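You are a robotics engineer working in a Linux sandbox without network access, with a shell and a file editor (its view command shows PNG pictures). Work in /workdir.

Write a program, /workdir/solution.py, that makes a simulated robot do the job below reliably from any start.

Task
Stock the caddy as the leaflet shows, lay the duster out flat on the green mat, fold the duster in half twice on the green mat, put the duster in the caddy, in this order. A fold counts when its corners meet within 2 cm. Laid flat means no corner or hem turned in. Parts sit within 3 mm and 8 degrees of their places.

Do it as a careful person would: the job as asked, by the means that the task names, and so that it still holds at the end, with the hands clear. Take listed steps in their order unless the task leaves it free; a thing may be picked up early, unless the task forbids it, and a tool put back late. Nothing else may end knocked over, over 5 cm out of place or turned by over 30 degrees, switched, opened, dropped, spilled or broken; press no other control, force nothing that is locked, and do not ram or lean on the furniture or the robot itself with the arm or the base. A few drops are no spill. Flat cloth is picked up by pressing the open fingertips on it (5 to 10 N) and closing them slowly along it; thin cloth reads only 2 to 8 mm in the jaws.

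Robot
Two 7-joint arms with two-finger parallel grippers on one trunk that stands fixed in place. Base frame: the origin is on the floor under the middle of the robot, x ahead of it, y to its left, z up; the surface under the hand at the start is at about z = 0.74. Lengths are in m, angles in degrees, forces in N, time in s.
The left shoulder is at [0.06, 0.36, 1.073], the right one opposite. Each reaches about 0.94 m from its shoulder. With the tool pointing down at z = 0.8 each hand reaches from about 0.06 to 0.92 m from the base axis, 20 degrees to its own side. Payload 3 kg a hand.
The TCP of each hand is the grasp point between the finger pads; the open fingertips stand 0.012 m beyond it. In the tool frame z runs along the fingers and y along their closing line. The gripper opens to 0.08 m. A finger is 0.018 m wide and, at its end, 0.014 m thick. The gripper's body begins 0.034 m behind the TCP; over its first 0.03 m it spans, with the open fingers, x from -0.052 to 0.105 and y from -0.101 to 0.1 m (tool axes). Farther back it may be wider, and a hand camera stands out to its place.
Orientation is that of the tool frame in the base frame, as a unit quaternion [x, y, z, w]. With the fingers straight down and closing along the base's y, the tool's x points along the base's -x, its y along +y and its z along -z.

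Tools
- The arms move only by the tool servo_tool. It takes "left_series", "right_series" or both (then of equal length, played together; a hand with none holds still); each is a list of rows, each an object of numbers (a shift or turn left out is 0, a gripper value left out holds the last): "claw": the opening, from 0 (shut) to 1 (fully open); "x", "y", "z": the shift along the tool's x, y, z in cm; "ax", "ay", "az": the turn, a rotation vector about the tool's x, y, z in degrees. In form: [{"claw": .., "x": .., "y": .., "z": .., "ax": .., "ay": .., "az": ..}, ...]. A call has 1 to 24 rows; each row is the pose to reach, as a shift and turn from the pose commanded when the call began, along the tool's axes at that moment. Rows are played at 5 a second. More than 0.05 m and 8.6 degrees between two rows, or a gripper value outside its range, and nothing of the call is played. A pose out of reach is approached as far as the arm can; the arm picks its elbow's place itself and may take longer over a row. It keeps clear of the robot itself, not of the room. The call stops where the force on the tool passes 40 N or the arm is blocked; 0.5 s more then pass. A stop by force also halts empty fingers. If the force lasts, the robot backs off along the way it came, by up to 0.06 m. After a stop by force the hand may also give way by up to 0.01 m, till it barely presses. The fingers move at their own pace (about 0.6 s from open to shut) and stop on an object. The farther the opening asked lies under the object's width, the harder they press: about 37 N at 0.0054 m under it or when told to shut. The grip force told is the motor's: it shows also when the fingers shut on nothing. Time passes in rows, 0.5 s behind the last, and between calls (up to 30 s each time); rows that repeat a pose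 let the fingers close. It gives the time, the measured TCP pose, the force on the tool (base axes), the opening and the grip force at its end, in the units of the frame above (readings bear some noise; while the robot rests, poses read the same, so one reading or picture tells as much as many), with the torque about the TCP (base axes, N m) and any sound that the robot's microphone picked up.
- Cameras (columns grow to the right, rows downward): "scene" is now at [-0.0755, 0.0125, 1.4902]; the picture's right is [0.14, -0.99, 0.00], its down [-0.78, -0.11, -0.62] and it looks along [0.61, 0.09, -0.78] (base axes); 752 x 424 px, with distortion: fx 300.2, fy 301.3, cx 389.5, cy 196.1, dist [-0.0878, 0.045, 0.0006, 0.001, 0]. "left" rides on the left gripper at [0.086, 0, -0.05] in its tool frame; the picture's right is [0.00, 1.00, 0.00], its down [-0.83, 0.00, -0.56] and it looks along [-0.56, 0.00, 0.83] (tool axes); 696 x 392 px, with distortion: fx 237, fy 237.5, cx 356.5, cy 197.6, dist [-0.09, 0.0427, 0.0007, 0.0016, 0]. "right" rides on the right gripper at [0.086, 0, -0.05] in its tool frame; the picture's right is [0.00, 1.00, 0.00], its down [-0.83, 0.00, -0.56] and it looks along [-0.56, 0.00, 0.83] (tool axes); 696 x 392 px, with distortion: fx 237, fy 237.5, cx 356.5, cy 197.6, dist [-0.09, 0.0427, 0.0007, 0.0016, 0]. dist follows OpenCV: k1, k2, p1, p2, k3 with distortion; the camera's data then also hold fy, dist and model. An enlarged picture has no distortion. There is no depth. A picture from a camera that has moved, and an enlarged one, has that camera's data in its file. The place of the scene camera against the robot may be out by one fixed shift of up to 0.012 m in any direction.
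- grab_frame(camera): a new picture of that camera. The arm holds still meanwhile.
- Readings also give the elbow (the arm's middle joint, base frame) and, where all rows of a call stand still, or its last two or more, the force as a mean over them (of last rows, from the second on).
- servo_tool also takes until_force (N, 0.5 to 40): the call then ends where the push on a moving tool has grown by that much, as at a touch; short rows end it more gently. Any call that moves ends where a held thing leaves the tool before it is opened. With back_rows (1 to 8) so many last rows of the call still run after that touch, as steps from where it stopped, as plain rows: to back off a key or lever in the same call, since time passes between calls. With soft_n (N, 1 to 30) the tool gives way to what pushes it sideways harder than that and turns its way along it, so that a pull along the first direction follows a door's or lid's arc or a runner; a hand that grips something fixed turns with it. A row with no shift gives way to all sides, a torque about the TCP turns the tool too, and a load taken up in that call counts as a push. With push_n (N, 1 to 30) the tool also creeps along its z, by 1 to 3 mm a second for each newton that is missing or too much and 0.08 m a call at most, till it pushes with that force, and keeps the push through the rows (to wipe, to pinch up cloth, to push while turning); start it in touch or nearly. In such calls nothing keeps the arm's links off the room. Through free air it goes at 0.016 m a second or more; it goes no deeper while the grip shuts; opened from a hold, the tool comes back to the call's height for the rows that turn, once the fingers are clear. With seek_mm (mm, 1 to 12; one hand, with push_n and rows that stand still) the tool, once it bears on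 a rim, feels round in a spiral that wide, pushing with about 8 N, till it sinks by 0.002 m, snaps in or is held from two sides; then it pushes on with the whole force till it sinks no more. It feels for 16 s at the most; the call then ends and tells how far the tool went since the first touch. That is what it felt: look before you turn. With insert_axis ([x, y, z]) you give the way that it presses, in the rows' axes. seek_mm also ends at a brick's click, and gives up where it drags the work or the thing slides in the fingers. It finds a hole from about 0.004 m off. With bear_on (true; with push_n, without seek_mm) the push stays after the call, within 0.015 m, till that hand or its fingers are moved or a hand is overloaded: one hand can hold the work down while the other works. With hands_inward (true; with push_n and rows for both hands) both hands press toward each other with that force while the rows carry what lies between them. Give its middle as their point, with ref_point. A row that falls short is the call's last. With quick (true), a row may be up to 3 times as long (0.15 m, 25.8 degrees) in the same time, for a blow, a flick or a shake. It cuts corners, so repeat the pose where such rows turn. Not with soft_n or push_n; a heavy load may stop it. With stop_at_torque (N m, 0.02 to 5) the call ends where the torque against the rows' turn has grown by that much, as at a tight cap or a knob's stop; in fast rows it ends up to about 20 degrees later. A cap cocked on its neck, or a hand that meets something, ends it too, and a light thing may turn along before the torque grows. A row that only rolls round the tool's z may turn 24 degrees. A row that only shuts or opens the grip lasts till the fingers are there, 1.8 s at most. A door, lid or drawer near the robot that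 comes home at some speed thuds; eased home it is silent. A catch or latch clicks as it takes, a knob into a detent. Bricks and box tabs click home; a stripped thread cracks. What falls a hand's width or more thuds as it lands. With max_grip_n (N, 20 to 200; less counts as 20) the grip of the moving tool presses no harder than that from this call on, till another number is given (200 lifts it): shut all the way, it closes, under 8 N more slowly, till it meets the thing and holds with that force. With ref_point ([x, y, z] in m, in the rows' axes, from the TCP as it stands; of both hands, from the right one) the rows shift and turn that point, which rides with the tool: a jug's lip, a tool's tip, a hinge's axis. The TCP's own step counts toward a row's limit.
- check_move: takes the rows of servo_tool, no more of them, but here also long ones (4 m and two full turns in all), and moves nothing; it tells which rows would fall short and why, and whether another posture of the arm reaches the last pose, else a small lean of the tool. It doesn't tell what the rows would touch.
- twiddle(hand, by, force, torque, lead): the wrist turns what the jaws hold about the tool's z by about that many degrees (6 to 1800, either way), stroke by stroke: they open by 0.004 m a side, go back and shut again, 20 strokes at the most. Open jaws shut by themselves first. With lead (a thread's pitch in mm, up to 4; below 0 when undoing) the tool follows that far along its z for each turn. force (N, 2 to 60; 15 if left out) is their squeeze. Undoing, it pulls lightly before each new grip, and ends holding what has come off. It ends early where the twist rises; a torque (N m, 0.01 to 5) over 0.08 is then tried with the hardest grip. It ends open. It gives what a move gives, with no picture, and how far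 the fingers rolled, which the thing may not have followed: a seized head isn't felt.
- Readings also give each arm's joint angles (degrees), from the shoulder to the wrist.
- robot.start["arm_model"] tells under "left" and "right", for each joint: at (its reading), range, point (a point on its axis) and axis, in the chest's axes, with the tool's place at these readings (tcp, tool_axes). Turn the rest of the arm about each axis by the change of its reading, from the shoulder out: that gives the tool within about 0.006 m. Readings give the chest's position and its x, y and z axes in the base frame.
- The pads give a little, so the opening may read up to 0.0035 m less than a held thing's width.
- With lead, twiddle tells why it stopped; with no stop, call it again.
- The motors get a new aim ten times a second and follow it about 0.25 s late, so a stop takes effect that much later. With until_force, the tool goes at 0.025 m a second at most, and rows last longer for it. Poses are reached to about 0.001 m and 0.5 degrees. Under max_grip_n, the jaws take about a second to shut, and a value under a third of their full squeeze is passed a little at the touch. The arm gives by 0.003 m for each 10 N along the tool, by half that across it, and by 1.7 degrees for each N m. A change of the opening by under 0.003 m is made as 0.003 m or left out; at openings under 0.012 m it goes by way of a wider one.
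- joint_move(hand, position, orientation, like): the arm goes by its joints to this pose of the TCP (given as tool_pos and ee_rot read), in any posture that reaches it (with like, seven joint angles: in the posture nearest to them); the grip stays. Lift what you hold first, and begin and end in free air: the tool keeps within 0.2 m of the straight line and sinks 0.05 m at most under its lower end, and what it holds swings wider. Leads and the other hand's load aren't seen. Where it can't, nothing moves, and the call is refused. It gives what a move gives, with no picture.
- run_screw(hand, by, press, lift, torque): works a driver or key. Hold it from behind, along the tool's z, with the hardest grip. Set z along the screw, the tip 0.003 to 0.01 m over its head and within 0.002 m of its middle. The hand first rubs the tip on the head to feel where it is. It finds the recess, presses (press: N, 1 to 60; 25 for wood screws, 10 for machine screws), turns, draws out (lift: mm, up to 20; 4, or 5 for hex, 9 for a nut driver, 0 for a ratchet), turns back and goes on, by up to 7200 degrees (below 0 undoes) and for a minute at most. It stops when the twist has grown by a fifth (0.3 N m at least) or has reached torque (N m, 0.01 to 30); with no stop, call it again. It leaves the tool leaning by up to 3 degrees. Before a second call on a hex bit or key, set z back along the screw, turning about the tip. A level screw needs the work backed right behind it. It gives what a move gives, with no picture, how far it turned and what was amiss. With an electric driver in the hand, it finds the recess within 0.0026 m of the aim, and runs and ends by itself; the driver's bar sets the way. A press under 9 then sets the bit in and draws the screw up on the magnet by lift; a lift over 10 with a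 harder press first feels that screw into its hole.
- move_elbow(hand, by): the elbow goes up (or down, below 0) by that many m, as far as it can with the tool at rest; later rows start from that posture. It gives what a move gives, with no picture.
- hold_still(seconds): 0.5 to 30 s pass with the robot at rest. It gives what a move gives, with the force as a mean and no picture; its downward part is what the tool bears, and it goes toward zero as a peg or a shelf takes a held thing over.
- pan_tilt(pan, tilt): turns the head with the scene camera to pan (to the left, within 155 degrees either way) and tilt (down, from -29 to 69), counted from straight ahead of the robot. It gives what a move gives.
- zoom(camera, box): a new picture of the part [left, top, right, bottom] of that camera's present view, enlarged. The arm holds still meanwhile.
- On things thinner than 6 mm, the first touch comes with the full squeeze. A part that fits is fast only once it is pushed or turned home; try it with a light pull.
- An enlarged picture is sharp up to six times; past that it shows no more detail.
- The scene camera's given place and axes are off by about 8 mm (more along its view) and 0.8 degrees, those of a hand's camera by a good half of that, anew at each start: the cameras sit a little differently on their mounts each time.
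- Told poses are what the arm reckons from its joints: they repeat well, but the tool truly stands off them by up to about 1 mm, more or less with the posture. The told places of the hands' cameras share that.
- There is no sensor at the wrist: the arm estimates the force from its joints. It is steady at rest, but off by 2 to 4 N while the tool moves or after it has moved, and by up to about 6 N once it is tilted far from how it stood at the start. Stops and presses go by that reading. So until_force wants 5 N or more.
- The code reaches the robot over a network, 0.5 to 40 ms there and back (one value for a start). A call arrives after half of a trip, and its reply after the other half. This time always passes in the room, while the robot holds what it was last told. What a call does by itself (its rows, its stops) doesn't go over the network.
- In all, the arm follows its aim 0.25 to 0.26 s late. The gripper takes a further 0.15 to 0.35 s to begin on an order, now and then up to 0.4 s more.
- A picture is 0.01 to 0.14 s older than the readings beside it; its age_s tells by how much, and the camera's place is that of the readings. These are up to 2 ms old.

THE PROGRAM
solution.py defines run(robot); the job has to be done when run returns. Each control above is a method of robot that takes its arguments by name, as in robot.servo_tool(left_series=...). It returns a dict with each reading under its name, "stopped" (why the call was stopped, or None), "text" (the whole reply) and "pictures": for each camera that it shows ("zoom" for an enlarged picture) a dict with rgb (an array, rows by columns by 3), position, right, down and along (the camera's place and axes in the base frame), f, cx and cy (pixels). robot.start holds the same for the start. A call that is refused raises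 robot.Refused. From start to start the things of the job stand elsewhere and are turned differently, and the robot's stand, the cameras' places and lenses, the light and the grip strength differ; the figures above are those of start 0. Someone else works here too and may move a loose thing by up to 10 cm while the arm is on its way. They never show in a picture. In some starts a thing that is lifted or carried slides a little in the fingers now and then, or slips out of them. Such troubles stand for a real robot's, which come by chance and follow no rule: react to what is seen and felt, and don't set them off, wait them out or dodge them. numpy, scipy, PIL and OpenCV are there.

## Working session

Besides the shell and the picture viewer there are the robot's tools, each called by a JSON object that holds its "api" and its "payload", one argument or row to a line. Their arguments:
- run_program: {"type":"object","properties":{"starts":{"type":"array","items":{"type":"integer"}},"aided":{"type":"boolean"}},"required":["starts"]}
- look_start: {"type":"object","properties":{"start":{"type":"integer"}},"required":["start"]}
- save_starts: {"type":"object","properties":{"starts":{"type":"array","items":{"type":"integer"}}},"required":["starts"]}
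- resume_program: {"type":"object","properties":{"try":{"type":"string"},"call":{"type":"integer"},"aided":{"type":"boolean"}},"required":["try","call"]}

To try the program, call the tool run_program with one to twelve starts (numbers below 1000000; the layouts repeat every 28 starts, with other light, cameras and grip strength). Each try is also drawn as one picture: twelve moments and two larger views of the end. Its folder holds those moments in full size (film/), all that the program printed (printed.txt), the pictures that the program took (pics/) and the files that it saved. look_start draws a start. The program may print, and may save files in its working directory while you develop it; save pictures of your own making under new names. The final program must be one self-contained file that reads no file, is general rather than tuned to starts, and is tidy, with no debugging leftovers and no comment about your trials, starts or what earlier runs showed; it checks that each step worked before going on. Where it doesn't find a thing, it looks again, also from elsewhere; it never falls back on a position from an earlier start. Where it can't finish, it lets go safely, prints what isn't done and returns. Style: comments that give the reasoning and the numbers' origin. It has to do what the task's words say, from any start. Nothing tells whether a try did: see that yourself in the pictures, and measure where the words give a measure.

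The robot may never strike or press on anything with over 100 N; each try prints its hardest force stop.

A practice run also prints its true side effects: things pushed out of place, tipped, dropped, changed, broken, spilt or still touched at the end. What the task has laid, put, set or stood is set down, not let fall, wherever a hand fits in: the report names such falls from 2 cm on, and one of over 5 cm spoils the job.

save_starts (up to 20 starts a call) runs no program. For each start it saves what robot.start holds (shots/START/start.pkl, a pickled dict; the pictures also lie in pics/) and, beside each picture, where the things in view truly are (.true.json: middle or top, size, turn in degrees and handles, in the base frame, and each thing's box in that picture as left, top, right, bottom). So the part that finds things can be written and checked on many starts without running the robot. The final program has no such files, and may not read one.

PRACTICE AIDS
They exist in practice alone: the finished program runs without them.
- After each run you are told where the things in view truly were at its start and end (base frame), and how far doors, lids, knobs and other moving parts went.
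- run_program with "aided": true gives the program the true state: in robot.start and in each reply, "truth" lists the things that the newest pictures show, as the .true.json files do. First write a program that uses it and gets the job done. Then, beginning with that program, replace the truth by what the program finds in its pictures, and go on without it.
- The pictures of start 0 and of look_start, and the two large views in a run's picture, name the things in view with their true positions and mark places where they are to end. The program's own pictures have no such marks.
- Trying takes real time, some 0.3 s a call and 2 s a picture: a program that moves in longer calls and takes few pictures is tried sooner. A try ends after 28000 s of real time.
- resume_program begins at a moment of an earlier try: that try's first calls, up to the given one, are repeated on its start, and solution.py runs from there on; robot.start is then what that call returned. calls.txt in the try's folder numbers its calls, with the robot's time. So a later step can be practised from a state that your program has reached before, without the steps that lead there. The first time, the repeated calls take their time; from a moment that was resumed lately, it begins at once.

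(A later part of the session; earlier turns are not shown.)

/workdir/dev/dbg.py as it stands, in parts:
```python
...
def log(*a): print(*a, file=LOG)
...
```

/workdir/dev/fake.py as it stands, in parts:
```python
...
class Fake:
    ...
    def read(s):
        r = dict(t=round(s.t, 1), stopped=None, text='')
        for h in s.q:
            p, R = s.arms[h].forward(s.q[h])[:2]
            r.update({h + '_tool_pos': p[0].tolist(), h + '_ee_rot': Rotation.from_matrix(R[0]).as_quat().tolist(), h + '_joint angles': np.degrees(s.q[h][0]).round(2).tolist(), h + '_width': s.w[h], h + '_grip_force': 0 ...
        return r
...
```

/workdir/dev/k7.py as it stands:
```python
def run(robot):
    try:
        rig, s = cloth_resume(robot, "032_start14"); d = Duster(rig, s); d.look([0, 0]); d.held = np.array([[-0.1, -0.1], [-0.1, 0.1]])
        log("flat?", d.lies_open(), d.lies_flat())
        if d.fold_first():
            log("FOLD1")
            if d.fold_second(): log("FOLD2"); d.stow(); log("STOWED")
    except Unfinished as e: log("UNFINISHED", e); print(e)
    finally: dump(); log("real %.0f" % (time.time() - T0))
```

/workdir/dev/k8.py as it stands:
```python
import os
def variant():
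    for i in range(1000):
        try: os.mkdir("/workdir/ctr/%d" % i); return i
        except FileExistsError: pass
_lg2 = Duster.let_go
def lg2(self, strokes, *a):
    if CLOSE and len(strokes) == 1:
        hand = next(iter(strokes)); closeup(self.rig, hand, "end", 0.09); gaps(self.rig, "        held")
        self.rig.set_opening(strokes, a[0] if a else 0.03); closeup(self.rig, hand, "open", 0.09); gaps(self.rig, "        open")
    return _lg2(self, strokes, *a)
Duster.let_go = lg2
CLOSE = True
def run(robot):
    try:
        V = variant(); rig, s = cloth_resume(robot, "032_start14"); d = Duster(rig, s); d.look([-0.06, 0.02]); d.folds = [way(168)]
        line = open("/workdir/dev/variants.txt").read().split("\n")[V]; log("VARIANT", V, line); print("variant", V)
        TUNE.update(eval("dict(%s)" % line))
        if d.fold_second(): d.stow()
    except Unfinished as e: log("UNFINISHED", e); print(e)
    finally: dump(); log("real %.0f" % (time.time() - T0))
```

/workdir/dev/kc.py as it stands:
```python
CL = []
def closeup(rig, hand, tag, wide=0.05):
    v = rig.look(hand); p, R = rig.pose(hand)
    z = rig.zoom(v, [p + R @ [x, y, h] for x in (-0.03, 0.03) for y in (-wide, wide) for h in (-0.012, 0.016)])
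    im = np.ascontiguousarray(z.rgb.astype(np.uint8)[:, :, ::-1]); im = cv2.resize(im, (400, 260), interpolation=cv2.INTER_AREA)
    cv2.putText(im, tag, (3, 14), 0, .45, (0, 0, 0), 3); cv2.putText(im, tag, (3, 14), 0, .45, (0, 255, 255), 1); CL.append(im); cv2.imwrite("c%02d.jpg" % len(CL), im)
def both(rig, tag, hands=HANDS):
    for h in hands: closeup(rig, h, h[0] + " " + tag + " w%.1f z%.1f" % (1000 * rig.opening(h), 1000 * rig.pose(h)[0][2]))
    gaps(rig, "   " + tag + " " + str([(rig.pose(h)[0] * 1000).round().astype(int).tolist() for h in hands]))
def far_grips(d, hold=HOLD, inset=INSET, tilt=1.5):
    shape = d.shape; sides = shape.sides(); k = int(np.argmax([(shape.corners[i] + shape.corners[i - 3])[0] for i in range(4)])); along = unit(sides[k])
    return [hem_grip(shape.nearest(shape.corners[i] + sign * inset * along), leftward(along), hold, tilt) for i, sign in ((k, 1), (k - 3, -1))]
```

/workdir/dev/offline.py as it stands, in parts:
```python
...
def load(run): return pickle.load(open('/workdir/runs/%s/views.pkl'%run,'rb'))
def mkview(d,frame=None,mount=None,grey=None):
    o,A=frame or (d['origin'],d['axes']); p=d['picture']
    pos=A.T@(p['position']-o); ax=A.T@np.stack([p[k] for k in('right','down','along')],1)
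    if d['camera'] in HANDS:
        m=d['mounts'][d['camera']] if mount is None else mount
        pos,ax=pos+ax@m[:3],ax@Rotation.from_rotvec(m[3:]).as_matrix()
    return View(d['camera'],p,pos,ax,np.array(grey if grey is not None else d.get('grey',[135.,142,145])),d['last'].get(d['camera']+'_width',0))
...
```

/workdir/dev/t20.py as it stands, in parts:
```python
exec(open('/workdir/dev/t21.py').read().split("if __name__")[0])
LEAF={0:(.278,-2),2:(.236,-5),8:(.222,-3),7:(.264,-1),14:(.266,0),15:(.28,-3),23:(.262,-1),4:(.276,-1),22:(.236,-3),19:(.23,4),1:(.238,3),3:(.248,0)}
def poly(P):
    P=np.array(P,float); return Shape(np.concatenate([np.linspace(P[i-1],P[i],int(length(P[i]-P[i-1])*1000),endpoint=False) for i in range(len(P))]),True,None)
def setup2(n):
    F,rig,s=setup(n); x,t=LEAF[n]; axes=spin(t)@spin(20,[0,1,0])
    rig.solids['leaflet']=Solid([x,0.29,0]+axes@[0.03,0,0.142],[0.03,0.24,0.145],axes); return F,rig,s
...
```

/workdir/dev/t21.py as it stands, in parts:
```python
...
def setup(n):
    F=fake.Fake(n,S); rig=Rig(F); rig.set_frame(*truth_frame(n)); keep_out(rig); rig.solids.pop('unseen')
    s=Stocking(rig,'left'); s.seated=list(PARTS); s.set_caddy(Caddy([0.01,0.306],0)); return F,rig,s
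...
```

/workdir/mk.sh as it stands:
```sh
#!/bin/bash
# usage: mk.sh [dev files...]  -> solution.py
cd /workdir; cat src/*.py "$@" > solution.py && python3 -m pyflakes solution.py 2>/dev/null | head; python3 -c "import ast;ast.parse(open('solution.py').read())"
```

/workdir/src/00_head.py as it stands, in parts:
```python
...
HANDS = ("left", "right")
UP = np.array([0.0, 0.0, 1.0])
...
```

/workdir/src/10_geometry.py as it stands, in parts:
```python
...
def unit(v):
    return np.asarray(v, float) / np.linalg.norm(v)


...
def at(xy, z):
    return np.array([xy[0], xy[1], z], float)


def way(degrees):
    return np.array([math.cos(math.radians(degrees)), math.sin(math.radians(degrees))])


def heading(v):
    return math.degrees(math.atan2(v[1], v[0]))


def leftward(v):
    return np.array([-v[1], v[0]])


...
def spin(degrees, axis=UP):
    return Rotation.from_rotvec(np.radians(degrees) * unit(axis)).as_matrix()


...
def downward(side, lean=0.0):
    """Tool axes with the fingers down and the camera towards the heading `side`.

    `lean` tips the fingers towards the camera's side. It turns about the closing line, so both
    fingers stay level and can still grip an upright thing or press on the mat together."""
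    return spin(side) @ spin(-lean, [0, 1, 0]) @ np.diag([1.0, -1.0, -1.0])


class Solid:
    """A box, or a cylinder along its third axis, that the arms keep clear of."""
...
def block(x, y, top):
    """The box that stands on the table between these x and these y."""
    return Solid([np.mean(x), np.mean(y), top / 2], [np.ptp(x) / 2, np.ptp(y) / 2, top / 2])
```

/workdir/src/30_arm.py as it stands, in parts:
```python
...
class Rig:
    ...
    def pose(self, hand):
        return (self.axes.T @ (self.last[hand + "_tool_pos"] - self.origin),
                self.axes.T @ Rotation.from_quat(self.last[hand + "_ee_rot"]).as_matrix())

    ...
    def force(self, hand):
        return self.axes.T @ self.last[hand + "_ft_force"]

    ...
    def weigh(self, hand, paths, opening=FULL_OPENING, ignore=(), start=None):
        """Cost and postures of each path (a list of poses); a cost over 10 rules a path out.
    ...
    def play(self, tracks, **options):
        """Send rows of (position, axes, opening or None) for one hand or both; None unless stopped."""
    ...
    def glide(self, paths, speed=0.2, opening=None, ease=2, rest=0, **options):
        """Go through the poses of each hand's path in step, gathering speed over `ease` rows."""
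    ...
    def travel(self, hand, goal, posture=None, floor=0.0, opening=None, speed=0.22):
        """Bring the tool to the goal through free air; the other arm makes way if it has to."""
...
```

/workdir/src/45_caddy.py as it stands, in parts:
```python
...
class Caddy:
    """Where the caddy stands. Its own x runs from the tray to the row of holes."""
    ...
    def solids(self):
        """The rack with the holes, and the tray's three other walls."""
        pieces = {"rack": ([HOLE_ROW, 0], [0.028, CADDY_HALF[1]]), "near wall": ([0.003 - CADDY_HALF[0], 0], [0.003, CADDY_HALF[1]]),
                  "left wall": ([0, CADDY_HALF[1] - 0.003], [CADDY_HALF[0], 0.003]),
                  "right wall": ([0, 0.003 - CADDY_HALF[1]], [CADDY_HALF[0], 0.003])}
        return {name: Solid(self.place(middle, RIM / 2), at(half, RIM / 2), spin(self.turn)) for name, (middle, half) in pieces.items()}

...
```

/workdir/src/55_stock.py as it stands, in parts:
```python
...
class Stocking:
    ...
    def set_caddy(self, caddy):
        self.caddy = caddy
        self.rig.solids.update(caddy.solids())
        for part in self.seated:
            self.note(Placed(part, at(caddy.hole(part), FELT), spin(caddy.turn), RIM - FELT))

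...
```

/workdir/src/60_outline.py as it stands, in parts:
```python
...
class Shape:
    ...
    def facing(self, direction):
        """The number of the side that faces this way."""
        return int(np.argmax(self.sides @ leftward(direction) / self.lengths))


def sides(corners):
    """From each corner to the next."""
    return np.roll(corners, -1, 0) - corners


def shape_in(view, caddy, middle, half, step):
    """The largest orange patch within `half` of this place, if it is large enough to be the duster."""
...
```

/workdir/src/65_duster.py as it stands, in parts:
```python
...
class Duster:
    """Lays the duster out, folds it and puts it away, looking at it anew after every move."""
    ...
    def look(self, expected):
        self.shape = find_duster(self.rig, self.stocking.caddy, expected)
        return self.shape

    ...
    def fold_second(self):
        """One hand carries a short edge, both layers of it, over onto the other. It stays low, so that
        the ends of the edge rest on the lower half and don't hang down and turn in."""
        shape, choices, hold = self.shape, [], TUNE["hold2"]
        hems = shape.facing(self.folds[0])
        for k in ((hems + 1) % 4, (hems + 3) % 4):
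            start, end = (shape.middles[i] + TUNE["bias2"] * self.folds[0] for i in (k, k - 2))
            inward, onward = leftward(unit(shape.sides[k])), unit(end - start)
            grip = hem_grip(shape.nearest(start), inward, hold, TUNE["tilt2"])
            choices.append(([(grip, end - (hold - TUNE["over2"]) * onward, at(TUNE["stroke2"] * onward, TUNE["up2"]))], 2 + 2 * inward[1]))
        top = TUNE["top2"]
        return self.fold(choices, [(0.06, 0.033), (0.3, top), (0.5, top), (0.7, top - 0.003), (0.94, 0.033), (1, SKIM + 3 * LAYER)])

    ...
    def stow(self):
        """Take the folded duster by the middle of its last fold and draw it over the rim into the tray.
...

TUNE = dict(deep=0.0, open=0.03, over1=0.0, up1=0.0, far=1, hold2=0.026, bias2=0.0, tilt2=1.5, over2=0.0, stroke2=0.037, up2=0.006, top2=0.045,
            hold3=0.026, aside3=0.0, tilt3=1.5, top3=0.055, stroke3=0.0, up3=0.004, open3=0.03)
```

```bash
cd /workdir && ./mk.sh dev/dbg.py dev/k0.py dev/k7.py; python3 dev/t20.py 0 14 4 23 2>&1 | cut -c1-200;  ./mk.sh dev/dbg.py dev/k0.py dev/kc.py dev/k8.py
```

```text
0
   plan 0.33 cost 0.0 (150, [0.0, 0.0], 0.0) [('right', [208.0, -22.0], -108, [-130.0, 75.0])] 2.3s
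   plan 0.19 cost 0.0 (60, [0.0, -0.02], 0.2) [('left', [-142.0, 83.0], 63, [-89.0, 133.0]), ('right', [145.0, -84.0], -120, [177.0, -21.0])] 4.7s
   plan 0.224 cost 1.4 (168, [0.0, -0.009], 0.1) [('right', [-40.0, -89.0], 151, [-119.0, -95.0]), ('left', [187.0, -31.0], 85, [-74.0, 118.0])] 5.5s
   plan 0.224 cost 3.7 (168, [0.0, -0.009], 0.1) [('right', [92.0, -132.0], -102, [-119.0, -91.0]), ('left', [134.0, 66.0], 78, [-75.0, 114.0])] 4.6s
  sq True
   fold cost 3.7 [('right', [92.0, -132.0], -102, [-118.0, -87.0]), ('left', [134.0, 66.0], 78, [-76.0, 110.0])]
   fold cost 0.1 [('left', [-37.0, 117.0], -12, [-82.0, -93.0])]
   stow [2.3]
  t 266.1999999999949 []
14
   plan 0.33 cost 0.0 (330, [0.04, 0.0], 0.4) [('left', [208.0, -22.0], -108, [170.0, -75.0])] 2.2s
   plan 0.19 cost 0.3 (60, [0.0, -0.02], 4.5) [('right', [182.0, -83.0], -117, [177.0, -21.0]), ('left', [-105.0, 84.0], 60, [-89.0, 133.0])] 4.4s
   plan 0.224 cost 13.3 (6, [0.009, 0.009], 0.2) [('right', [-40.0, -89.0], 151, [119.0, -89.0]), ('left', [182.0, -20.0], 130, [96.0, 127.0])] 5.5s
   plan 0.224 cost 1.5 (168, [0.0, 0.0], 0.0) [('right', [-40.0, -89.0], -29, [-119.0, -86.0]), ('left', [-103.0, 137.0], -141, [-74.0, 127.0])] 4.6s
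   plan 0.224 cost 3.0 (168, [0.0, 0.0], 0.0) [('right', [92.0, -123.0], -102, [-119.0, -82.0]), ('left', [134.0, 75.0], 78, [-75.0, 123.0])] 4.6s
  sq True
   fold cost 3.0 [('right', [92.0, -123.0], -102, [-118.0, -78.0]), ('left', [134.0, 75.0], 78, [-76.0, 119.0])]
   fold cost 0.1 [('right', [-37.0, 126.0], -12, [-82.0, -84.0])]
   stow [2.3]
  t 302.99999999999324 [(58.7, 'left', 0.009), (67.6, 'left', 0.006), (67.8, 'left', 0.009), (68.7, 'left', 0.006), (68.9, 'left', 0.009)]
4
   plan 0.33 cost 0.0 (150, [0.0, 0.0], 0.0) [('right', [208.0, -22.0], -108, [-130.0, 75.0])] 2.2s
   plan 0.19 cost 0.0 (60, [0.0, -0.02], 5.2) [('left', [-142.0, 83.0], 63, [-89.0, 133.0]), ('right', [145.0, -84.0], -120, [177.0, -21.0])] 4.5s
   plan 0.224 cost 9.2 (258, [0.0, 0.0], 0.1) [('right', [-40.0, -89.0], 151, [86.0, -119.0]), ('left', [-103.0, 137.0], 39, [-127.0, -74.0])] 5.0s
   plan 0.19 cost 0.1 (60, [0.0, -0.02], 5.2) [('right', [187.0, -31.0], -95, [177.0, -21.0]), ('left', [-103.0, 137.0], 39, [-89.0, 133.0])] 2.9s
   plan 0.224 cost 9.6 (258, [0.0, 0.009], 0.6) [('left', [-151.0, -80.0], 150, [-123.0, -66.0]), ('right', [24.0, -181.0], 150, [82.0, -110.0])] 4.1s
   plan 0.224 cost 9.7 (258, [0.0, 0.009], 0.6) [('right', [140.0, 20.0], 150, [82.0, -110.0]), ('left', [-35.0, 121.0], 150, [-123.0, -66.0])] 4.2s
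   plan 0.224 cost 9.1 (258, [0.0, 0.0], 0.1) [('right', [27.0, -190.0], 152, [86.0, -119.0]), ('left', [-169.0, -73.0], 104, [-127.0, -74.0])] 4.0s
   plan 0.224 cost 9.2 (258, [0.0, 0.0], 0.1) [('right', [157.0, 14.0], 104, [86.0, -119.0]), ('left', [-50.0, 133.0], -165, [-127.0, -74.0])] 4.2s
   plan 0.19 cost 0.3 (60, [0.0, -0.02], 5.2) [('right', [27.0, -190.0], 152, [177.0, -21.0]), ('left', [-50.0, 133.0], 15, [-89.0, 133.0])] 3.0s
  sq False
   fold cost 3.6 [('left', [-151.0, -80.0], 150, [-44.0, 106.0]), ('right', [24.0, -181.0], 150, [131.0, 5.0])]
   fold cost 0.0 [('right', [-75.0, 82.0], -120, [111.0, -25.0])]
   stow [2.3]
  t 243.29999999999595 []
23
   plan 0.33 cost 0.0 (225, [0.0, 0.0], 0.1) [('left', [208.0, -22.0], -108, [-106.0, -106.0])] 2.2s
   plan 0.19 cost 5.8 (135, [0.06, -0.04], 1.7) [('right', [-117.0, -116.0], -42, [-111.0, -87.0]), ('left', [118.0, 118.0], 135, [107.0, 131.0])] 4.6s
   plan 0.224 cost 6.5 (168, [0.0, 0.0], 0.0) [('right', [116.0, -96.0], -134, [-119.0, -86.0]), ('left', [126.0, 129.0], -65, [-74.0, 127.0])] 5.3s
   plan 0.224 cost 8.6 (168, [0.0, 0.009], 0.1) [('right', [92.0, -123.0], -102, [-119.0, -73.0]), ('left', [134.0, 75.0], 78, [-75.0, 132.0])] 4.6s
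   plan 0.224 cost 8.2 (168, [0.0, 0.009], 0.1) [('left', [-123.0, -93.0], 168, [-75.0, 132.0]), ('right', [75.0, -135.0], -12, [-119.0, -73.0])] 4.3s
   plan 0.224 cost 8.0 (168, [0.0, 0.009], 0.1) [('left', [-92.0, 123.0], 78, [-75.0, 132.0]), ('right', [-134.0, -75.0], -102, [-119.0, -73.0])] 4.0s
   plan 0.224 cost 7.1 (168, [0.0, 0.0], 0.0) [('left', [142.0, 92.0], 125, [-74.0, 127.0]), ('right', [80.0, -142.0], -13, [-119.0, -86.0])] 4.3s
   plan 0.224 cost 9.4 (168, [0.0, 0.0], 0.0) [('left', [-142.0, -92.0], 123, [-74.0, 127.0]), ('right', [83.0, -128.0], -58, [-119.0, -86.0])] 4.3s
   plan 0.224 cost 6.6 (168, [0.0, 0.0], 0.0) [('left', [-80.0, 142.0], 167, [-74.0, 127.0]), ('right', [-142.0, -92.0], -57, [-119.0, -86.0])] 4.3s
  sq True
   fold cost 7.5 [('left', [-92.0, 123.0], 78, [118.0, 78.0]), ('right', [-134.0, -75.0], -102, [76.0, -119.0])]
Traceback (most recent call last):
  File "/workdir/dev/t20.py", line 28, in <module>
    put(np.maximum(SQ,[HOLD-SIDE/2,-1])); d.fold_second(); put(np.maximum(SQ,[HOLD-SIDE/2,0])); _r=d.rate; d.rate=lambda *a:(lambda r:(print('   stow',r[0].round(1)),r)[1])(_r(*a)); d.stow(); print(' 
                                          ~~~~~~~~~~~~~^^
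  File "/workdir/solution.py", line 1880, in fold_second
    hems = shape.facing(self.folds[0])
                        ~~~~~~~~~~^^^
IndexError: list index out of range
```

{"api": "resume_program", "payload": {
  "try": "036_start14",
  "call": 169,
  "aided": true
}}

```text
start 14: the program ran to its end; ended at 435 s after 45 calls; force stops 0; side effects: none; picture: runs/041_start14/film.png
truly, at the start (base frame, m): graphite tube middle [0.66, 0.592, 0.767], turned -173.0 degrees; brass slide middle [0.458, 0.623, 0.77], turned -165.0 degrees; fret oil bottle middle [0.521, 0.616, 0.777], turned 9.0 degrees; string wax stick middle [0.66, 0.635, 0.774], turned -116.0 degrees; guitar polish bottle middle [0.664, 0.446, 0.785], turned -166.0 degrees; soundhole humidifier middle [0.707, 0.603, 0.777], turned 29.0 degrees; duster middle [0.775, 0.093, 0.754], its own corners [[0.725, 0.155, 0.741], [0.673, 0.104, 0.752], [0.881, 0.059, 0.741], [0.804, 0.184, 0.742]], 36% lying open; green mat top [0.487, 0.167, 0.742], turned 90.0 degrees; caddy top [0.472, 0.473, 0.746], turned 90.0 degrees; thumb nut middle [0.635, -0.21, 0.886], turned -90.0 degrees; burnt valve middle [0.635, -0.172, 0.829], turned -90.0 degrees; retainer bar middle [0.635, -0.21, 0.874], turned -90.0 degrees; burnt valve middle [0.635, -0.248, 0.829], turned -90.0 degrees; pickup cover middle [0.467, 0.818, 0.751], turned -90.0 degrees; amplifier chassis middle [0.67, -0.21, 0.815], turned -90.0 degrees
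truly, at the end (base frame, m): graphite tube middle [0.66, 0.592, 0.767], turned -173.0 degrees; brass slide middle [0.458, 0.623, 0.77], turned -165.0 degrees; fret oil bottle middle [0.521, 0.616, 0.777], turned 9.0 degrees; string wax stick middle [0.66, 0.635, 0.774], turned -116.0 degrees; guitar polish bottle middle [0.664, 0.446, 0.785], turned -166.0 degrees; soundhole humidifier middle [0.707, 0.603, 0.777], turned 29.0 degrees; duster middle [0.476, 0.466, 0.751], its own corners [[0.43, 0.41, 0.758], [0.42, 0.405, 0.752], [0.418, 0.404, 0.757], [0.429, 0.408, 0.763]], 26% lying open; green mat top [0.487, 0.167, 0.742], turned 90.0 degrees; caddy top [0.472, 0.473, 0.746], turned 90.0 degrees; caddy middle [0.497, 0.473, 0.755], turned -90.0 degrees; small pickup ring middle [0.537, -0.7, 0.757], turned 0.0 degrees; leaflet middle [0.841, 0.46, 0.873], turned -90.0 degrees; parts board middle [0.617, -0.7, 0.749], turned -90.0 degrees
variant 0
```

{"api": "resume_program", "payload": {
  "try": "036_start14",
  "call": 169,
  "aided": true
}}

```text
start 14: the program ran to its end; ended at 404 s after 27 calls; force stops 0; side effects: none; picture: runs/042_start14/film.png
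truly, at the start (base frame, m): graphite tube middle [0.66, 0.592, 0.767], turned -173.0 degrees; brass slide middle [0.458, 0.623, 0.77], turned -165.0 degrees; fret oil bottle middle [0.521, 0.616, 0.777], turned 9.0 degrees; string wax stick middle [0.66, 0.635, 0.774], turned -116.0 degrees; guitar polish bottle middle [0.664, 0.446, 0.785], turned -166.0 degrees; soundhole humidifier middle [0.707, 0.603, 0.777], turned 29.0 degrees; duster middle [0.775, 0.093, 0.754], its own corners [[0.725, 0.155, 0.741], [0.673, 0.104, 0.752], [0.881, 0.059, 0.741], [0.804, 0.184, 0.742]], 36% lying open; green mat top [0.487, 0.167, 0.742], turned 90.0 degrees; caddy top [0.472, 0.473, 0.746], turned 90.0 degrees; thumb nut middle [0.635, -0.21, 0.886], turned -90.0 degrees; burnt valve middle [0.635, -0.172, 0.829], turned -90.0 degrees; retainer bar middle [0.635, -0.21, 0.874], turned -90.0 degrees; burnt valve middle [0.635, -0.248, 0.829], turned -90.0 degrees; pickup cover middle [0.467, 0.818, 0.751], turned -90.0 degrees; amplifier chassis middle [0.67, -0.21, 0.815], turned -90.0 degrees
truly, at the end (base frame, m): graphite tube middle [0.66, 0.592, 0.767], turned -173.0 degrees; brass slide middle [0.458, 0.623, 0.77], turned -165.0 degrees; fret oil bottle middle [0.521, 0.616, 0.777], turned 9.0 degrees; string wax stick middle [0.66, 0.635, 0.774], turned -116.0 degrees; guitar polish bottle middle [0.664, 0.446, 0.785], turned -166.0 degrees; soundhole humidifier middle [0.707, 0.603, 0.777], turned 29.0 degrees; duster middle [0.415, 0.124, 0.748], its own corners [[0.367, 0.081, 0.769], [0.35, 0.074, 0.749], [0.349, 0.069, 0.752], [0.357, 0.083, 0.762]], 26% lying open; green mat top [0.487, 0.167, 0.742], turned 90.0 degrees; caddy top [0.472, 0.473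, 0.746], turned 90.0 degrees; small pickup ring middle [0.537, -0.7, 0.757], turned 0.0 degrees; caddy middle [0.497, 0.473, 0.755], turned -90.0 degrees; parts board middle [0.617, -0.7, 0.749], turned -90.0 degrees
variant 1
the hands can't get into the tray
```

```bash
cd /workdir && for r in 041 042; do echo == $r; grep -hv "LOOK\|plan" runs/${r}_start14/log.txt | cut -c1-200; done; cat dev/cm.py; python3 dev/zv.py 400 1: 041_start14 042_start14
```

```text
== 041
        truth open 0.5 top 0.018 [[-95, 153, 7], [-138, -94, 8], [-135, -98, 17], [-97, 143, 3]] gaps [250, 254, 10, 10, 240, 244]
VARIANT 0 stroke2=0.037
        pinch right True w 2.2 z 15.3 F [0. 1. 2.] open 34
 379.2 call 12 take True [('right', [-51.0, 123.0], 'slide', 2.2)]
        held open 0.25 top 0.038 [[-104, -54, 23], [-138, -94, 9], [-136, -99, 16], [-117, -95, 24]] gaps [54, 55, 8, 43, 25, 21]
        open open 0.25 top 0.038 [[-117, -98, 31], [-138, -94, 8], [-138, -99, 15], [-125, -95, 18]] gaps [31, 26, 8, 15, 16, 13]
        let go  [('right', 30.2, [-78.0, -80.0, 23.0])]
        truth open 0.25 top 0.038 [[-121, -102, 21], [-138, -94, 8], [-138, -99, 15], [-125, -95, 18]] gaps [22, 18, 8, 8, 16, 13]
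        pinch left True w 8.5 z 16.7 F [1. 2. 6.] open 34
 418.2 call 32 take True [('left', [-73.0, -7.0], 'slide', 8.5)]
        held open 0.25 top 0.039 [[-56, 243, 18], [-67, 237, 13], [-69, 236, 17], [-59, 240, 23]] gaps [13, 14, 4, 6, 13, 12]
        open open 0.26 top 0.037 [[-57, 242, 18], [-67, 237, 12], [-69, 236, 17], [-58, 240, 23]] gaps [12, 13, 5, 5, 14, 13]
        let go  [('left', 29.9, [-16.0, 349.0, 28.0])]
        truth open 0.26 top 0.037 [[-57, 242, 18], [-67, 237, 12], [-69, 236, 17], [-58, 240, 23]] gaps [12, 13, 5, 5, 14, 13]
real 135
== 042
        truth open 0.5 top 0.018 [[-95, 153, 7], [-138, -94, 8], [-135, -98, 17], [-97, 143, 3]] gaps [250, 254, 10, 10, 240, 244]
VARIANT 1 stroke2=0.0, open=0.06, bias2=0.012, stroke3=0.03
        pinch right True w 2.2 z 15.4 F [1. 2. 1.] open 34
 380.9 call 13 take True [('right', [-62.0, 124.0], 'slide', 2.2)]
        held open 0.26 top 0.038 [[-111, -53, 15], [-138, -94, 9], [-138, -100, 13], [-123, -76, 27]] gaps [49, 54, 7, 28, 29, 31]
        open open 0.26 top 0.029 [[-121, -87, 29], [-138, -94, 9], [-139, -99, 12], [-131, -85, 22]] gaps [27, 27, 5, 12, 17, 18]
        let go  [('right', 59.5, [-90.0, -79.0, 24.0])]
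        truth open 0.26 top 0.029 [[-121, -87, 29], [-138, -94, 9], [-139, -99, 12], [-131, -85, 22]] gaps [27, 27, 5, 12, 17, 18]
UNFINISHED the hands can't get into the tray
real 78
import sys,glob,cv2,numpy as np
fs=sorted(glob.glob('/workdir/runs/%s/c[0-9][0-9].jpg'%sys.argv[1])); c=int(sys.argv[2]); 
if len(sys.argv)>3: fs=eval('fs['+sys.argv[3]+']')
ims=[cv2.imread(f) for f in fs]
while len(ims)%c: ims.append(0*ims[0])
cv2.imwrite('/workdir/view/m.png',np.vstack([np.hstack(ims[i:i+c]) for i in range(0,len(ims),c)]))
```

View /workdir/view/m.png

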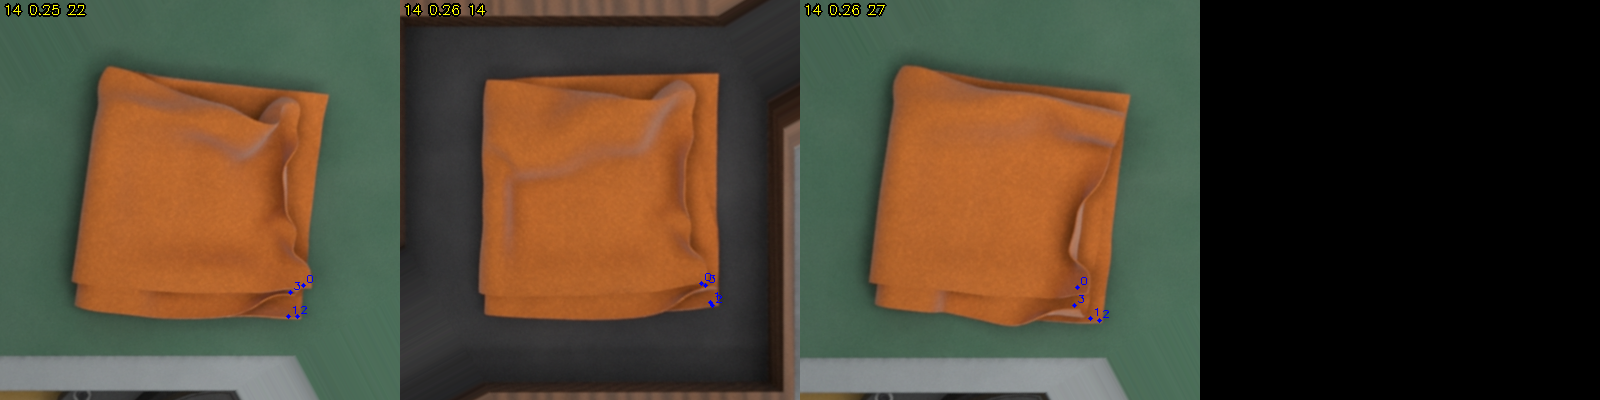

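```bash
cd /workdir && grep -h "LOOK\|plan" runs/04[12]_start14/log.txt | cut -c1-200; cat dev/offline.py; cat dev/t21.py | head -80
```

```text
 354.9 call 4 LOOK area 0.523 mid [-63.  21.] sides [129. 259. 129. 257.] short [ 9.  0.  1. 11.] real 4
        plan fold cost 1.0 [('right', [-49.0, 140.0], [-77.0, -81.0])]
 405.6 call 26 LOOK area 0.260 mid [-73. -44.] sides [123. 122. 137. 130.] short [2. 0. 1. 8.] real 66
 434.5 call 45 LOOK area 0.279 mid [ -9. 298.] sides [134. 129. 136. 133.] short [4. 1. 2. 6.] real 135
 354.9 call 4 LOOK area 0.523 mid [-63.  21.] sides [129. 259. 129. 257.] short [ 8.  0.  1. 10.] real 4
        plan fold cost 1.1 [('right', [-61.0, 141.0], [-89.0, -78.0])]
 403.5 call 27 LOOK area 0.269 mid [-72. -43.] sides [129. 127. 133. 131.] short [4. 1. 1. 7.] real 77
import sys,pickle,os; sys.path[:0]=['/workdir','/workdir/dev']
os.chdir('/tmp'); import solution as S; os.chdir('/workdir')
import numpy as np, cv2
from solution import *
def truth_frame(n):
    import json,glob
    for f in glob.glob('/workdir/shots/%d/pics/*.true.json'%(n%28)):
        for t in json.load(open(f))['things']:
            if t['name']=='green mat': return np.array(t['top'])-[0,0,0.002], spin(t['yaw']-90)
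def load(run): return pickle.load(open('/workdir/runs/%s/views.pkl'%run,'rb'))
def mkview(d,frame=None,mount=None,grey=None):
    o,A=frame or (d['origin'],d['axes']); p=d['picture']
    pos=A.T@(p['position']-o); ax=A.T@np.stack([p[k] for k in('right','down','along')],1)
    if d['camera'] in HANDS:
        m=d['mounts'][d['camera']] if mount is None else mount
        pos,ax=pos+ax@m[:3],ax@Rotation.from_rotvec(m[3:]).as_matrix()
    return View(d['camera'],p,pos,ax,np.array(grey if grey is not None else d.get('grey',[135.,142,145])),d['last'].get(d['camera']+'_width',0))
def bgr(v): return np.ascontiguousarray(np.clip(v.rgb if hasattr(v,'rgb') else v,0,255).astype(np.uint8)[:,:,::-1])
def dots(im,v,P,col=(0,0,255),r=1,k=1):
    for u in v.pixels(np.reshape(P,(-1,3)))[0]:
        if abs(u).max()<5000: cv2.circle(im,(int((u[0]+.5)*k*16-8),int((u[1]+.5)*k*16-8)),r*16,col,-1,cv2.LINE_AA,4)
def sheet(ims,cols,path='/workdir/view/m.png'):
    h=max(i.shape[0] for i in ims); w=max(i.shape[1] for i in ims); rows=-(-len(ims)//cols); out=np.zeros((h*rows,w*cols,3),np.uint8)
    for k,i in enumerate(ims): out[k//cols*h:k//cols*h+i.shape[0],k%cols*w:k%cols*w+i.shape[1]]=i
    cv2.imwrite(path,out)
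def label(im,t): cv2.putText(im,str(t),(3,14),0,0.45,(0,0,0),3); cv2.putText(im,str(t),(3,14),0,0.45,(0,255,255),1); return im
exec(open('/workdir/dev/offline.py').read())
import time, fake
def setup(n):
    F=fake.Fake(n,S); rig=Rig(F); rig.set_frame(*truth_frame(n)); keep_out(rig); rig.solids.pop('unseen')
    s=Stocking(rig,'left'); s.seated=list(PARTS); s.set_caddy(Caddy([0.01,0.306],0)); return F,rig,s
if __name__=='__main__':
  for n in map(int,sys.argv[1:]):
    F,rig,s=setup(n); print('layout',n,[rig.arms[h].shoulder.round(2) for h in HANDS])
    xs=np.arange(-0.16,0.25,0.04); ys=np.arange(0.16,-0.17,-0.04)
    for z in (0.0175,0.30):
      for side in (90,0):
        print(' z',z,'side',side,'(closing along %s)'%('x' if side==90 else 'y'),' left | right ; cols x',xs.round(2))
        for y in ys:
            row=''
            for h in HANDS:
                c=np.min([rig.weigh(h,[[(np.array([x,y,z]),downward(side+f))] for x in xs],0.04)[0] for f in (0,180)],0)
                row+=' '.join('%3d'%min(99,v) for v in c)+'   | '
            print('  y %5.2f '%y,row)
```

```bash
cd /workdir && cat > dev/t43.py <<'E'
exec(open('/workdir/dev/t20.py').read().split("for n in map")[0].replace("exec(open('/workdir/dev/t21.py').read().split(\"if __name__\")[0])","")) if 0 else None
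exec(open('/workdir/dev/t21.py').read().split("if __name__")[0])
src=open('/workdir/dev/t20.py').read(); exec(src[src.index("LEAF="):src.index("for n in map")])
class Stop(Exception): pass
for n in map(int,sys.argv[1:]):
    F,rig,s=setup2(n); d=Duster(rig,s); _r=d.rate; out=[]
    def rate(*a):
        r=_r(*a); out.append('%5.1f%s'%(r[0].min(),r[1][np.argmin(r[0])][0][0][0])); raise Stop
    d.rate=rate
    for cx in (-0.07,0.07):
        for t in (-14,-8,0,8,14):
            A=spin(t)[:2,:2]; d.shape=poly(np.array([[-1,-1],[1,-1],[1,1],[-1,1]])*0.065@A.T+[cx,-0.05]); d.folds=[A@[np.sign(cx),0],A@[0,-1]]
            try: d.stow()
            except Stop: pass
    print(n,*out)
E
python3 dev/t43.py 0 2 7 14 23 4
```

```text
0   2.3l   2.3l   2.3l   2.3l   2.3l   2.3l   2.3l   2.3l   2.3l   2.3l
2   2.3l   2.3l   2.3l   2.3l   2.3l   2.3l   2.3l   2.3l   2.3l   2.3l
7   2.3l   2.3l   2.3l   2.3l   2.3l   2.3l   2.3l   2.3l   2.3l   2.3l
14   2.3l   2.3l   2.3l   2.3l   2.3l   2.3l   2.3l   2.3l   2.3l   2.3l
23   2.3l   2.3l   2.3l   2.3l   2.3l   2.3l   2.3l   2.3l   2.3l   2.3l
4   2.3l   2.3l   2.3l   2.3r   2.3r   2.3r   2.3r   2.3r   2.3r   2.3r
```

```bash
cd /workdir && cat > dev/t44.py <<'E'
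exec(open('/workdir/dev/t21.py').read().split("if __name__")[0])
src=open('/workdir/dev/t20.py').read(); exec(src[src.index("LEAF="):src.index("for n in map")])
F,rig,s=setup2(14); d=Duster(rig,s)
D=pickle.load(open('/workdir/runs/042_start14/setup.pkl','rb')); print(D['caddy']); s.set_caddy(Caddy(*D['caddy'])); rig.solids["unseen"] = block([0.15, 0.47], [0.2, 0.56], 0.1); rig.solids["leaflet"] = Solid(**D["leaflet"])
v=mkview(load('042_start14')[-1]); d.shape=shape_in(v,s.caddy,[-0.07,-0.04],0.1,0.001); d.folds=[way(168),way(-102)]
print(d.shape.corners)
_r=d.rate
def rate(o,ig):
    print(np.array(o).round(3)); 
    for h in HANDS:
        for f in (0,180):
            print(h,f,[round(float(rig.weigh(h,[[(st[:3],downward(st[3]+f)) for st in o[0][0][:k+1]]],0.04,ig)[0][0]),1) for k in range(len(o[0][0]))])
    raise SystemExit
d.rate=rate; d.stow()
E
python3 dev/t44.py
```

```text
(array([0.009, 0.304]), np.float64(0.0))
[[-0.144  -0.1   ]
 [-0.0155 -0.1141]
 [-0.0001  0.0118]
 [-0.1315  0.0305]]
[[[[ -0.067   0.012   0.018  -8.128]
   [ -0.069  -0.      0.032  -8.128]
   [ -0.061   0.035   0.038 -15.737]
   [ -0.047   0.08    0.038 -17.757]
   [ -0.032   0.127   0.055 -16.193]
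   [ -0.021   0.174   0.055 -10.897]
   [ -0.016   0.218   0.055   0.   ]
   [ -0.016   0.258   0.05    0.   ]
   [ -0.016   0.318   0.036   0.   ]
   [ -0.016   0.348   0.028   0.   ]
   [ -0.016   0.348   0.032   0.   ]]]]
left 0 [0.0, 0.0, 0.0, 0.0, 0.0, 2.3, 2.3, 3.5, 5.2, 7.4, 7.4]
left 180 [0.0, 0.0, 0.0, 0.0, 0.0, 2.3, 2.3, 2.3, 2.3, 2.3, 2.3]
right 0 [0.0, 0.0, 0.0, 0.0, 0.0, 26.7, 123.4, 217.2, 365.1, 444.5, 444.5]
right 180 [0.0, 0.0, 0.0, 0.0, 0.0, 26.9, 125.0, 219.8, 368.2, 447.4, 447.4]
```

```bash
cd /workdir && python3 - <<'E'
s=open('src/65_duster.py').read()
s=s.replace('''end - (hold - TUNE["over2"]) * onward, at(TUNE["stroke2"] * onward, TUNE["up2"]))]''','''end - (hold - TUNE["over2"]) * onward + TUNE["aim2"] * self.folds[0], at(TUNE["stroke2"] * onward + TUNE["aside2"] * self.folds[0], TUNE["up2"]))]''')
s=s.replace("top2=0.045,","top2=0.045, aim2=0.0, aside2=0.0, iron=0,")
open('src/65_duster.py','w').write(s)
s=open('dev/k8.py').read()
s=s.replace("        if d.fold_second(): d.stow()","        if d.fold_second():\n            if TUNE['iron']: iron(d, TUNE['iron'])\n            if TUNE.get('stow'): d.stow()")
s=s.replace("CLOSE = True",'''CLOSE = False
def iron(d, z, back=0.014):
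    rig, shape = d.rig, d.shape; k = shape.facing(d.folds[-1]); point = shape.middles[k] + back * leftward(unit(shape.sides[k]))
    costs, picks = d.rate([[[(*point, h, heading(shape.sides[k]) + 90) for h in (0.09, z)]]]); (hand, path, q), = picks[0]
    rig.travel(hand, path[0], q, opening=0.002); rig.glide({hand: [(path[1][0] + 0.015 * UP, path[1][1])]}, 0.15); rig.glide({hand: [path[1]]}, 0.03, ease=1); log("iron F", rig.force(hand), rig.pose(hand)[0])
    p, R = path[1]; rig.play({hand: [(p, R, 0.01 * i) for i in (1, 2, 3, 4, 5, 6, 7, 8, 8, 8, 8)]}); closeup(rig, hand, "iron", 0.09)
    rig.glide({hand: [(p + 0.1 * UP, R)]}, 0.1); d.look(shape.middle)
''')
open('dev/k8.py','w').write(s)
E
cat > dev/variants.txt <<'E'
aim2=0.005, aside2=0.03, up2=0.002, iron=0.0225
aim2=0.005, stroke2=0.037, up2=0.004, iron=0.0195
aim2=0.005, stroke2=0.0, open=0.06, iron=0.021, hold2=0.02
aim2=0.005, stroke2=0.047, up2=0.003, hold2=0.036, top2=0.04, iron=0.021
E
rm -rf ctr/*; ./mk.sh dev/dbg.py dev/k0.py dev/kc.py dev/k8.py
```

```text
(no output)
```

{"api": "resume_program", "payload": {
  "try": "036_start14",
  "call": 169,
  "aided": true
}}

```text
start 14: the program ran to its end; ended at 415 s after 31 calls; force stops 0; side effects: none; picture: runs/043_start14/film.png
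truly, at the start (base frame, m): graphite tube middle [0.66, 0.592, 0.767], turned -173.0 degrees; brass slide middle [0.458, 0.623, 0.77], turned -165.0 degrees; fret oil bottle middle [0.521, 0.616, 0.777], turned 9.0 degrees; string wax stick middle [0.66, 0.635, 0.774], turned -116.0 degrees; guitar polish bottle middle [0.664, 0.446, 0.785], turned -166.0 degrees; soundhole humidifier middle [0.707, 0.603, 0.777], turned 29.0 degrees; duster middle [0.775, 0.093, 0.754], its own corners [[0.725, 0.155, 0.741], [0.673, 0.104, 0.752], [0.881, 0.059, 0.741], [0.804, 0.184, 0.742]], 36% lying open; green mat top [0.487, 0.167, 0.742], turned 90.0 degrees; caddy top [0.472, 0.473, 0.746], turned 90.0 degrees; thumb nut middle [0.635, -0.21, 0.886], turned -90.0 degrees; burnt valve middle [0.635, -0.172, 0.829], turned -90.0 degrees; retainer bar middle [0.635, -0.21, 0.874], turned -90.0 degrees; burnt valve middle [0.635, -0.248, 0.829], turned -90.0 degrees; pickup cover middle [0.467, 0.818, 0.751], turned -90.0 degrees; amplifier chassis middle [0.67, -0.21, 0.815], turned -90.0 degrees
truly, at the end (base frame, m): brass slide middle [0.458, 0.623, 0.77], turned -165.0 degrees; duster middle [0.415, 0.123, 0.747], its own corners [[0.359, 0.073, 0.757], [0.35, 0.074, 0.748], [0.349, 0.069, 0.75], [0.354, 0.083, 0.76]], 26% lying open; green mat top [0.487, 0.167, 0.742], turned 90.0 degrees; caddy top [0.472, 0.473, 0.746], turned 90.0 degrees; small pickup ring middle [0.537, -0.7, 0.757], turned 0.0 degrees; parts board middle [0.617, -0.7, 0.749], turned -90.0 degrees
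variant 0
```

{"api": "resume_program", "payload": {
  "try": "036_start14",
  "call": 169,
  "aided": true
}}

```text
start 14: the program ran to its end; ended at 417 s after 31 calls; force stops 0; side effects: none; picture: runs/044_start14/film.png
truly, at the start (base frame, m): graphite tube middle [0.66, 0.592, 0.767], turned -173.0 degrees; brass slide middle [0.458, 0.623, 0.77], turned -165.0 degrees; fret oil bottle middle [0.521, 0.616, 0.777], turned 9.0 degrees; string wax stick middle [0.66, 0.635, 0.774], turned -116.0 degrees; guitar polish bottle middle [0.664, 0.446, 0.785], turned -166.0 degrees; soundhole humidifier middle [0.707, 0.603, 0.777], turned 29.0 degrees; duster middle [0.775, 0.093, 0.754], its own corners [[0.725, 0.155, 0.741], [0.673, 0.104, 0.752], [0.881, 0.059, 0.741], [0.804, 0.184, 0.742]], 36% lying open; green mat top [0.487, 0.167, 0.742], turned 90.0 degrees; caddy top [0.472, 0.473, 0.746], turned 90.0 degrees; thumb nut middle [0.635, -0.21, 0.886], turned -90.0 degrees; burnt valve middle [0.635, -0.172, 0.829], turned -90.0 degrees; retainer bar middle [0.635, -0.21, 0.874], turned -90.0 degrees; burnt valve middle [0.635, -0.248, 0.829], turned -90.0 degrees; pickup cover middle [0.467, 0.818, 0.751], turned -90.0 degrees; amplifier chassis middle [0.67, -0.21, 0.815], turned -90.0 degrees
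truly, at the end (base frame, m): brass slide middle [0.458, 0.623, 0.77], turned -165.0 degrees; duster middle [0.419, 0.125, 0.748], its own corners [[0.379, 0.066, 0.755], [0.351, 0.075, 0.749], [0.353, 0.069, 0.754], [0.36, 0.078, 0.757]], 26% lying open; green mat top [0.487, 0.167, 0.742], turned 90.0 degrees; caddy top [0.472, 0.473, 0.746], turned 90.0 degrees; small pickup ring middle [0.537, -0.7, 0.757], turned 0.0 degrees; parts board middle [0.617, -0.7, 0.749], turned -90.0 degrees
variant 1
```

{"api": "resume_program", "payload": {
  "try": "036_start14",
  "call": 169,
  "aided": true
}}

```text
start 14: the program ran to its end; ended at 415 s after 31 calls; force stops 0; side effects: none; picture: runs/045_start14/film.png
truly, at the start (base frame, m): graphite tube middle [0.66, 0.592, 0.767], turned -173.0 degrees; brass slide middle [0.458, 0.623, 0.77], turned -165.0 degrees; fret oil bottle middle [0.521, 0.616, 0.777], turned 9.0 degrees; string wax stick middle [0.66, 0.635, 0.774], turned -116.0 degrees; guitar polish bottle middle [0.664, 0.446, 0.785], turned -166.0 degrees; soundhole humidifier middle [0.707, 0.603, 0.777], turned 29.0 degrees; duster middle [0.775, 0.093, 0.754], its own corners [[0.725, 0.155, 0.741], [0.673, 0.104, 0.752], [0.881, 0.059, 0.741], [0.804, 0.184, 0.742]], 36% lying open; green mat top [0.487, 0.167, 0.742], turned 90.0 degrees; caddy top [0.472, 0.473, 0.746], turned 90.0 degrees; thumb nut middle [0.635, -0.21, 0.886], turned -90.0 degrees; burnt valve middle [0.635, -0.172, 0.829], turned -90.0 degrees; retainer bar middle [0.635, -0.21, 0.874], turned -90.0 degrees; burnt valve middle [0.635, -0.248, 0.829], turned -90.0 degrees; pickup cover middle [0.467, 0.818, 0.751], turned -90.0 degrees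; amplifier chassis middle [0.67, -0.21, 0.815], turned -90.0 degrees
truly, at the end (base frame, m): brass slide middle [0.458, 0.623, 0.77], turned -165.0 degrees; duster middle [0.415, 0.122, 0.748], its own corners [[0.364, 0.081, 0.763], [0.35, 0.076, 0.746], [0.348, 0.071, 0.749], [0.355, 0.076, 0.76]], 26% lying open; green mat top [0.487, 0.167, 0.742], turned 90.0 degrees; caddy top [0.472, 0.473, 0.746], turned 90.0 degrees; small pickup ring middle [0.537, -0.7, 0.757], turned 0.0 degrees; parts board middle [0.617, -0.7, 0.749], turned -90.0 degrees
variant 2
```

{"api": "resume_program", "payload": {
  "try": "036_start14",
  "call": 169,
  "aided": true
}}

```text
start 14: the program ran to its end; ended at 415 s after 31 calls; force stops 0; side effects: none; picture: runs/046_start14/film.png
truly, at the start (base frame, m): graphite tube middle [0.66, 0.592, 0.767], turned -173.0 degrees; brass slide middle [0.458, 0.623, 0.77], turned -165.0 degrees; fret oil bottle middle [0.521, 0.616, 0.777], turned 9.0 degrees; string wax stick middle [0.66, 0.635, 0.774], turned -116.0 degrees; guitar polish bottle middle [0.664, 0.446, 0.785], turned -166.0 degrees; soundhole humidifier middle [0.707, 0.603, 0.777], turned 29.0 degrees; duster middle [0.775, 0.093, 0.754], its own corners [[0.725, 0.155, 0.741], [0.673, 0.104, 0.752], [0.881, 0.059, 0.741], [0.804, 0.184, 0.742]], 36% lying open; green mat top [0.487, 0.167, 0.742], turned 90.0 degrees; caddy top [0.472, 0.473, 0.746], turned 90.0 degrees; thumb nut middle [0.635, -0.21, 0.886], turned -90.0 degrees; burnt valve middle [0.635, -0.172, 0.829], turned -90.0 degrees; retainer bar middle [0.635, -0.21, 0.874], turned -90.0 degrees; burnt valve middle [0.635, -0.248, 0.829], turned -90.0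 degrees; pickup cover middle [0.467, 0.818, 0.751], turned -90.0 degrees; amplifier chassis middle [0.67, -0.21, 0.815], turned -90.0 degrees
truly, at the end (base frame, m): brass slide middle [0.458, 0.623, 0.77], turned -165.0 degrees; duster middle [0.414, 0.126, 0.747], its own corners [[0.359, 0.076, 0.756], [0.35, 0.075, 0.747], [0.348, 0.07, 0.751], [0.352, 0.09, 0.759]], 27% lying open; green mat top [0.487, 0.167, 0.742], turned 90.0 degrees; caddy top [0.472, 0.473, 0.746], turned 90.0 degrees; small pickup ring middle [0.537, -0.7, 0.757], turned 0.0 degrees; parts board middle [0.617, -0.7, 0.749], turned -90.0 degrees
variant 3
```

```bash
cd /workdir && for r in 043 044 045 046; do echo == $r; grep -hv "LOOK\|plan\|open 0.5 \|take\|let go" runs/${r}_start14/log.txt | cut -c1-200; done; python3 dev/zv.py 400 1: 043_start14 044_start14 045_start14 046_start14
```

```text
== 043
VARIANT 0 aim2=0.005, aside2=0.03, up2=0.002, iron=0.0225
        pinch right True w 2.2 z 15.3 F [1. 3. 0.] open 34
        truth open 0.26 top 0.034 [[-129, -89, 25], [-138, -94, 8], [-141, -98, 11], [-137, -84, 21]] gaps [19, 20, 5, 10, 16, 17]
iron F [-0.3997  0.1011  8.6   ] [-0.0794 -0.0938  0.0257]
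        truth open 0.26 top 0.025 [[-129, -95, 17], [-138, -94, 8], [-139, -99, 10], [-134, -85, 20]] gaps [12, 12, 5, 11, 15, 17]
real 93
== 044
VARIANT 1 aim2=0.005, stroke2=0.037, up2=0.004, iron=0.0195
        pinch right True w 2.2 z 15.5 F [1. 3. 1.] open 34
        truth open 0.26 top 0.045 [[-127, -91, 21], [-138, -93, 8], [-137, -98, 15], [-128, -88, 17]] gaps [17, 13, 8, 5, 14, 13]
iron F [0.1024 0.8997 1.2   ] [-0.0776 -0.0931  0.0198]
        truth open 0.26 top 0.042 [[-109, -102, 15], [-137, -93, 9], [-135, -99, 14], [-128, -90, 17]] gaps [30, 26, 8, 22, 12, 11]
real 100
== 045
VARIANT 2 aim2=0.005, stroke2=0.0, open=0.06, iron=0.021, hold2=0.02
        pinch right True w 2.2 z 15.3 F [2. 2. 2.] open 28
        truth open 0.26 top 0.034 [[-126, -92, 29], [-138, -91, 7], [-140, -97, 10], [-136, -91, 21]] gaps [25, 24, 7, 12, 14, 13]
iron F [ 0.4005  0.1989 -0.8   ] [-0.0781 -0.0943  0.0207]
        truth open 0.26 top 0.027 [[-124, -87, 23], [-138, -92, 6], [-140, -97, 9], [-133, -92, 20]] gaps [22, 23, 6, 10, 14, 13]
real 62
== 046
VARIANT 3 aim2=0.005, stroke2=0.047, up2=0.003, hold2=0.036, top2=0.04, iron=0.021
        pinch right True w 2.2 z 15.2 F [-0.  2.  1.] open 44
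        truth open 0.26 top 0.028 [[-133, -91, 22], [-138, -93, 8], [-141, -98, 11], [-137, -79, 19]] gaps [15, 15, 6, 12, 17, 21]
iron F [-0.7063 -2.3981  9.8   ] [-0.0773 -0.0938  0.0259]
        truth open 0.27 top 0.026 [[-129, -92, 16], [-138, -93, 7], [-140, -98, 11], [-136, -78, 19]] gaps [12, 13, 6, 15, 19, 21]
real 83
```

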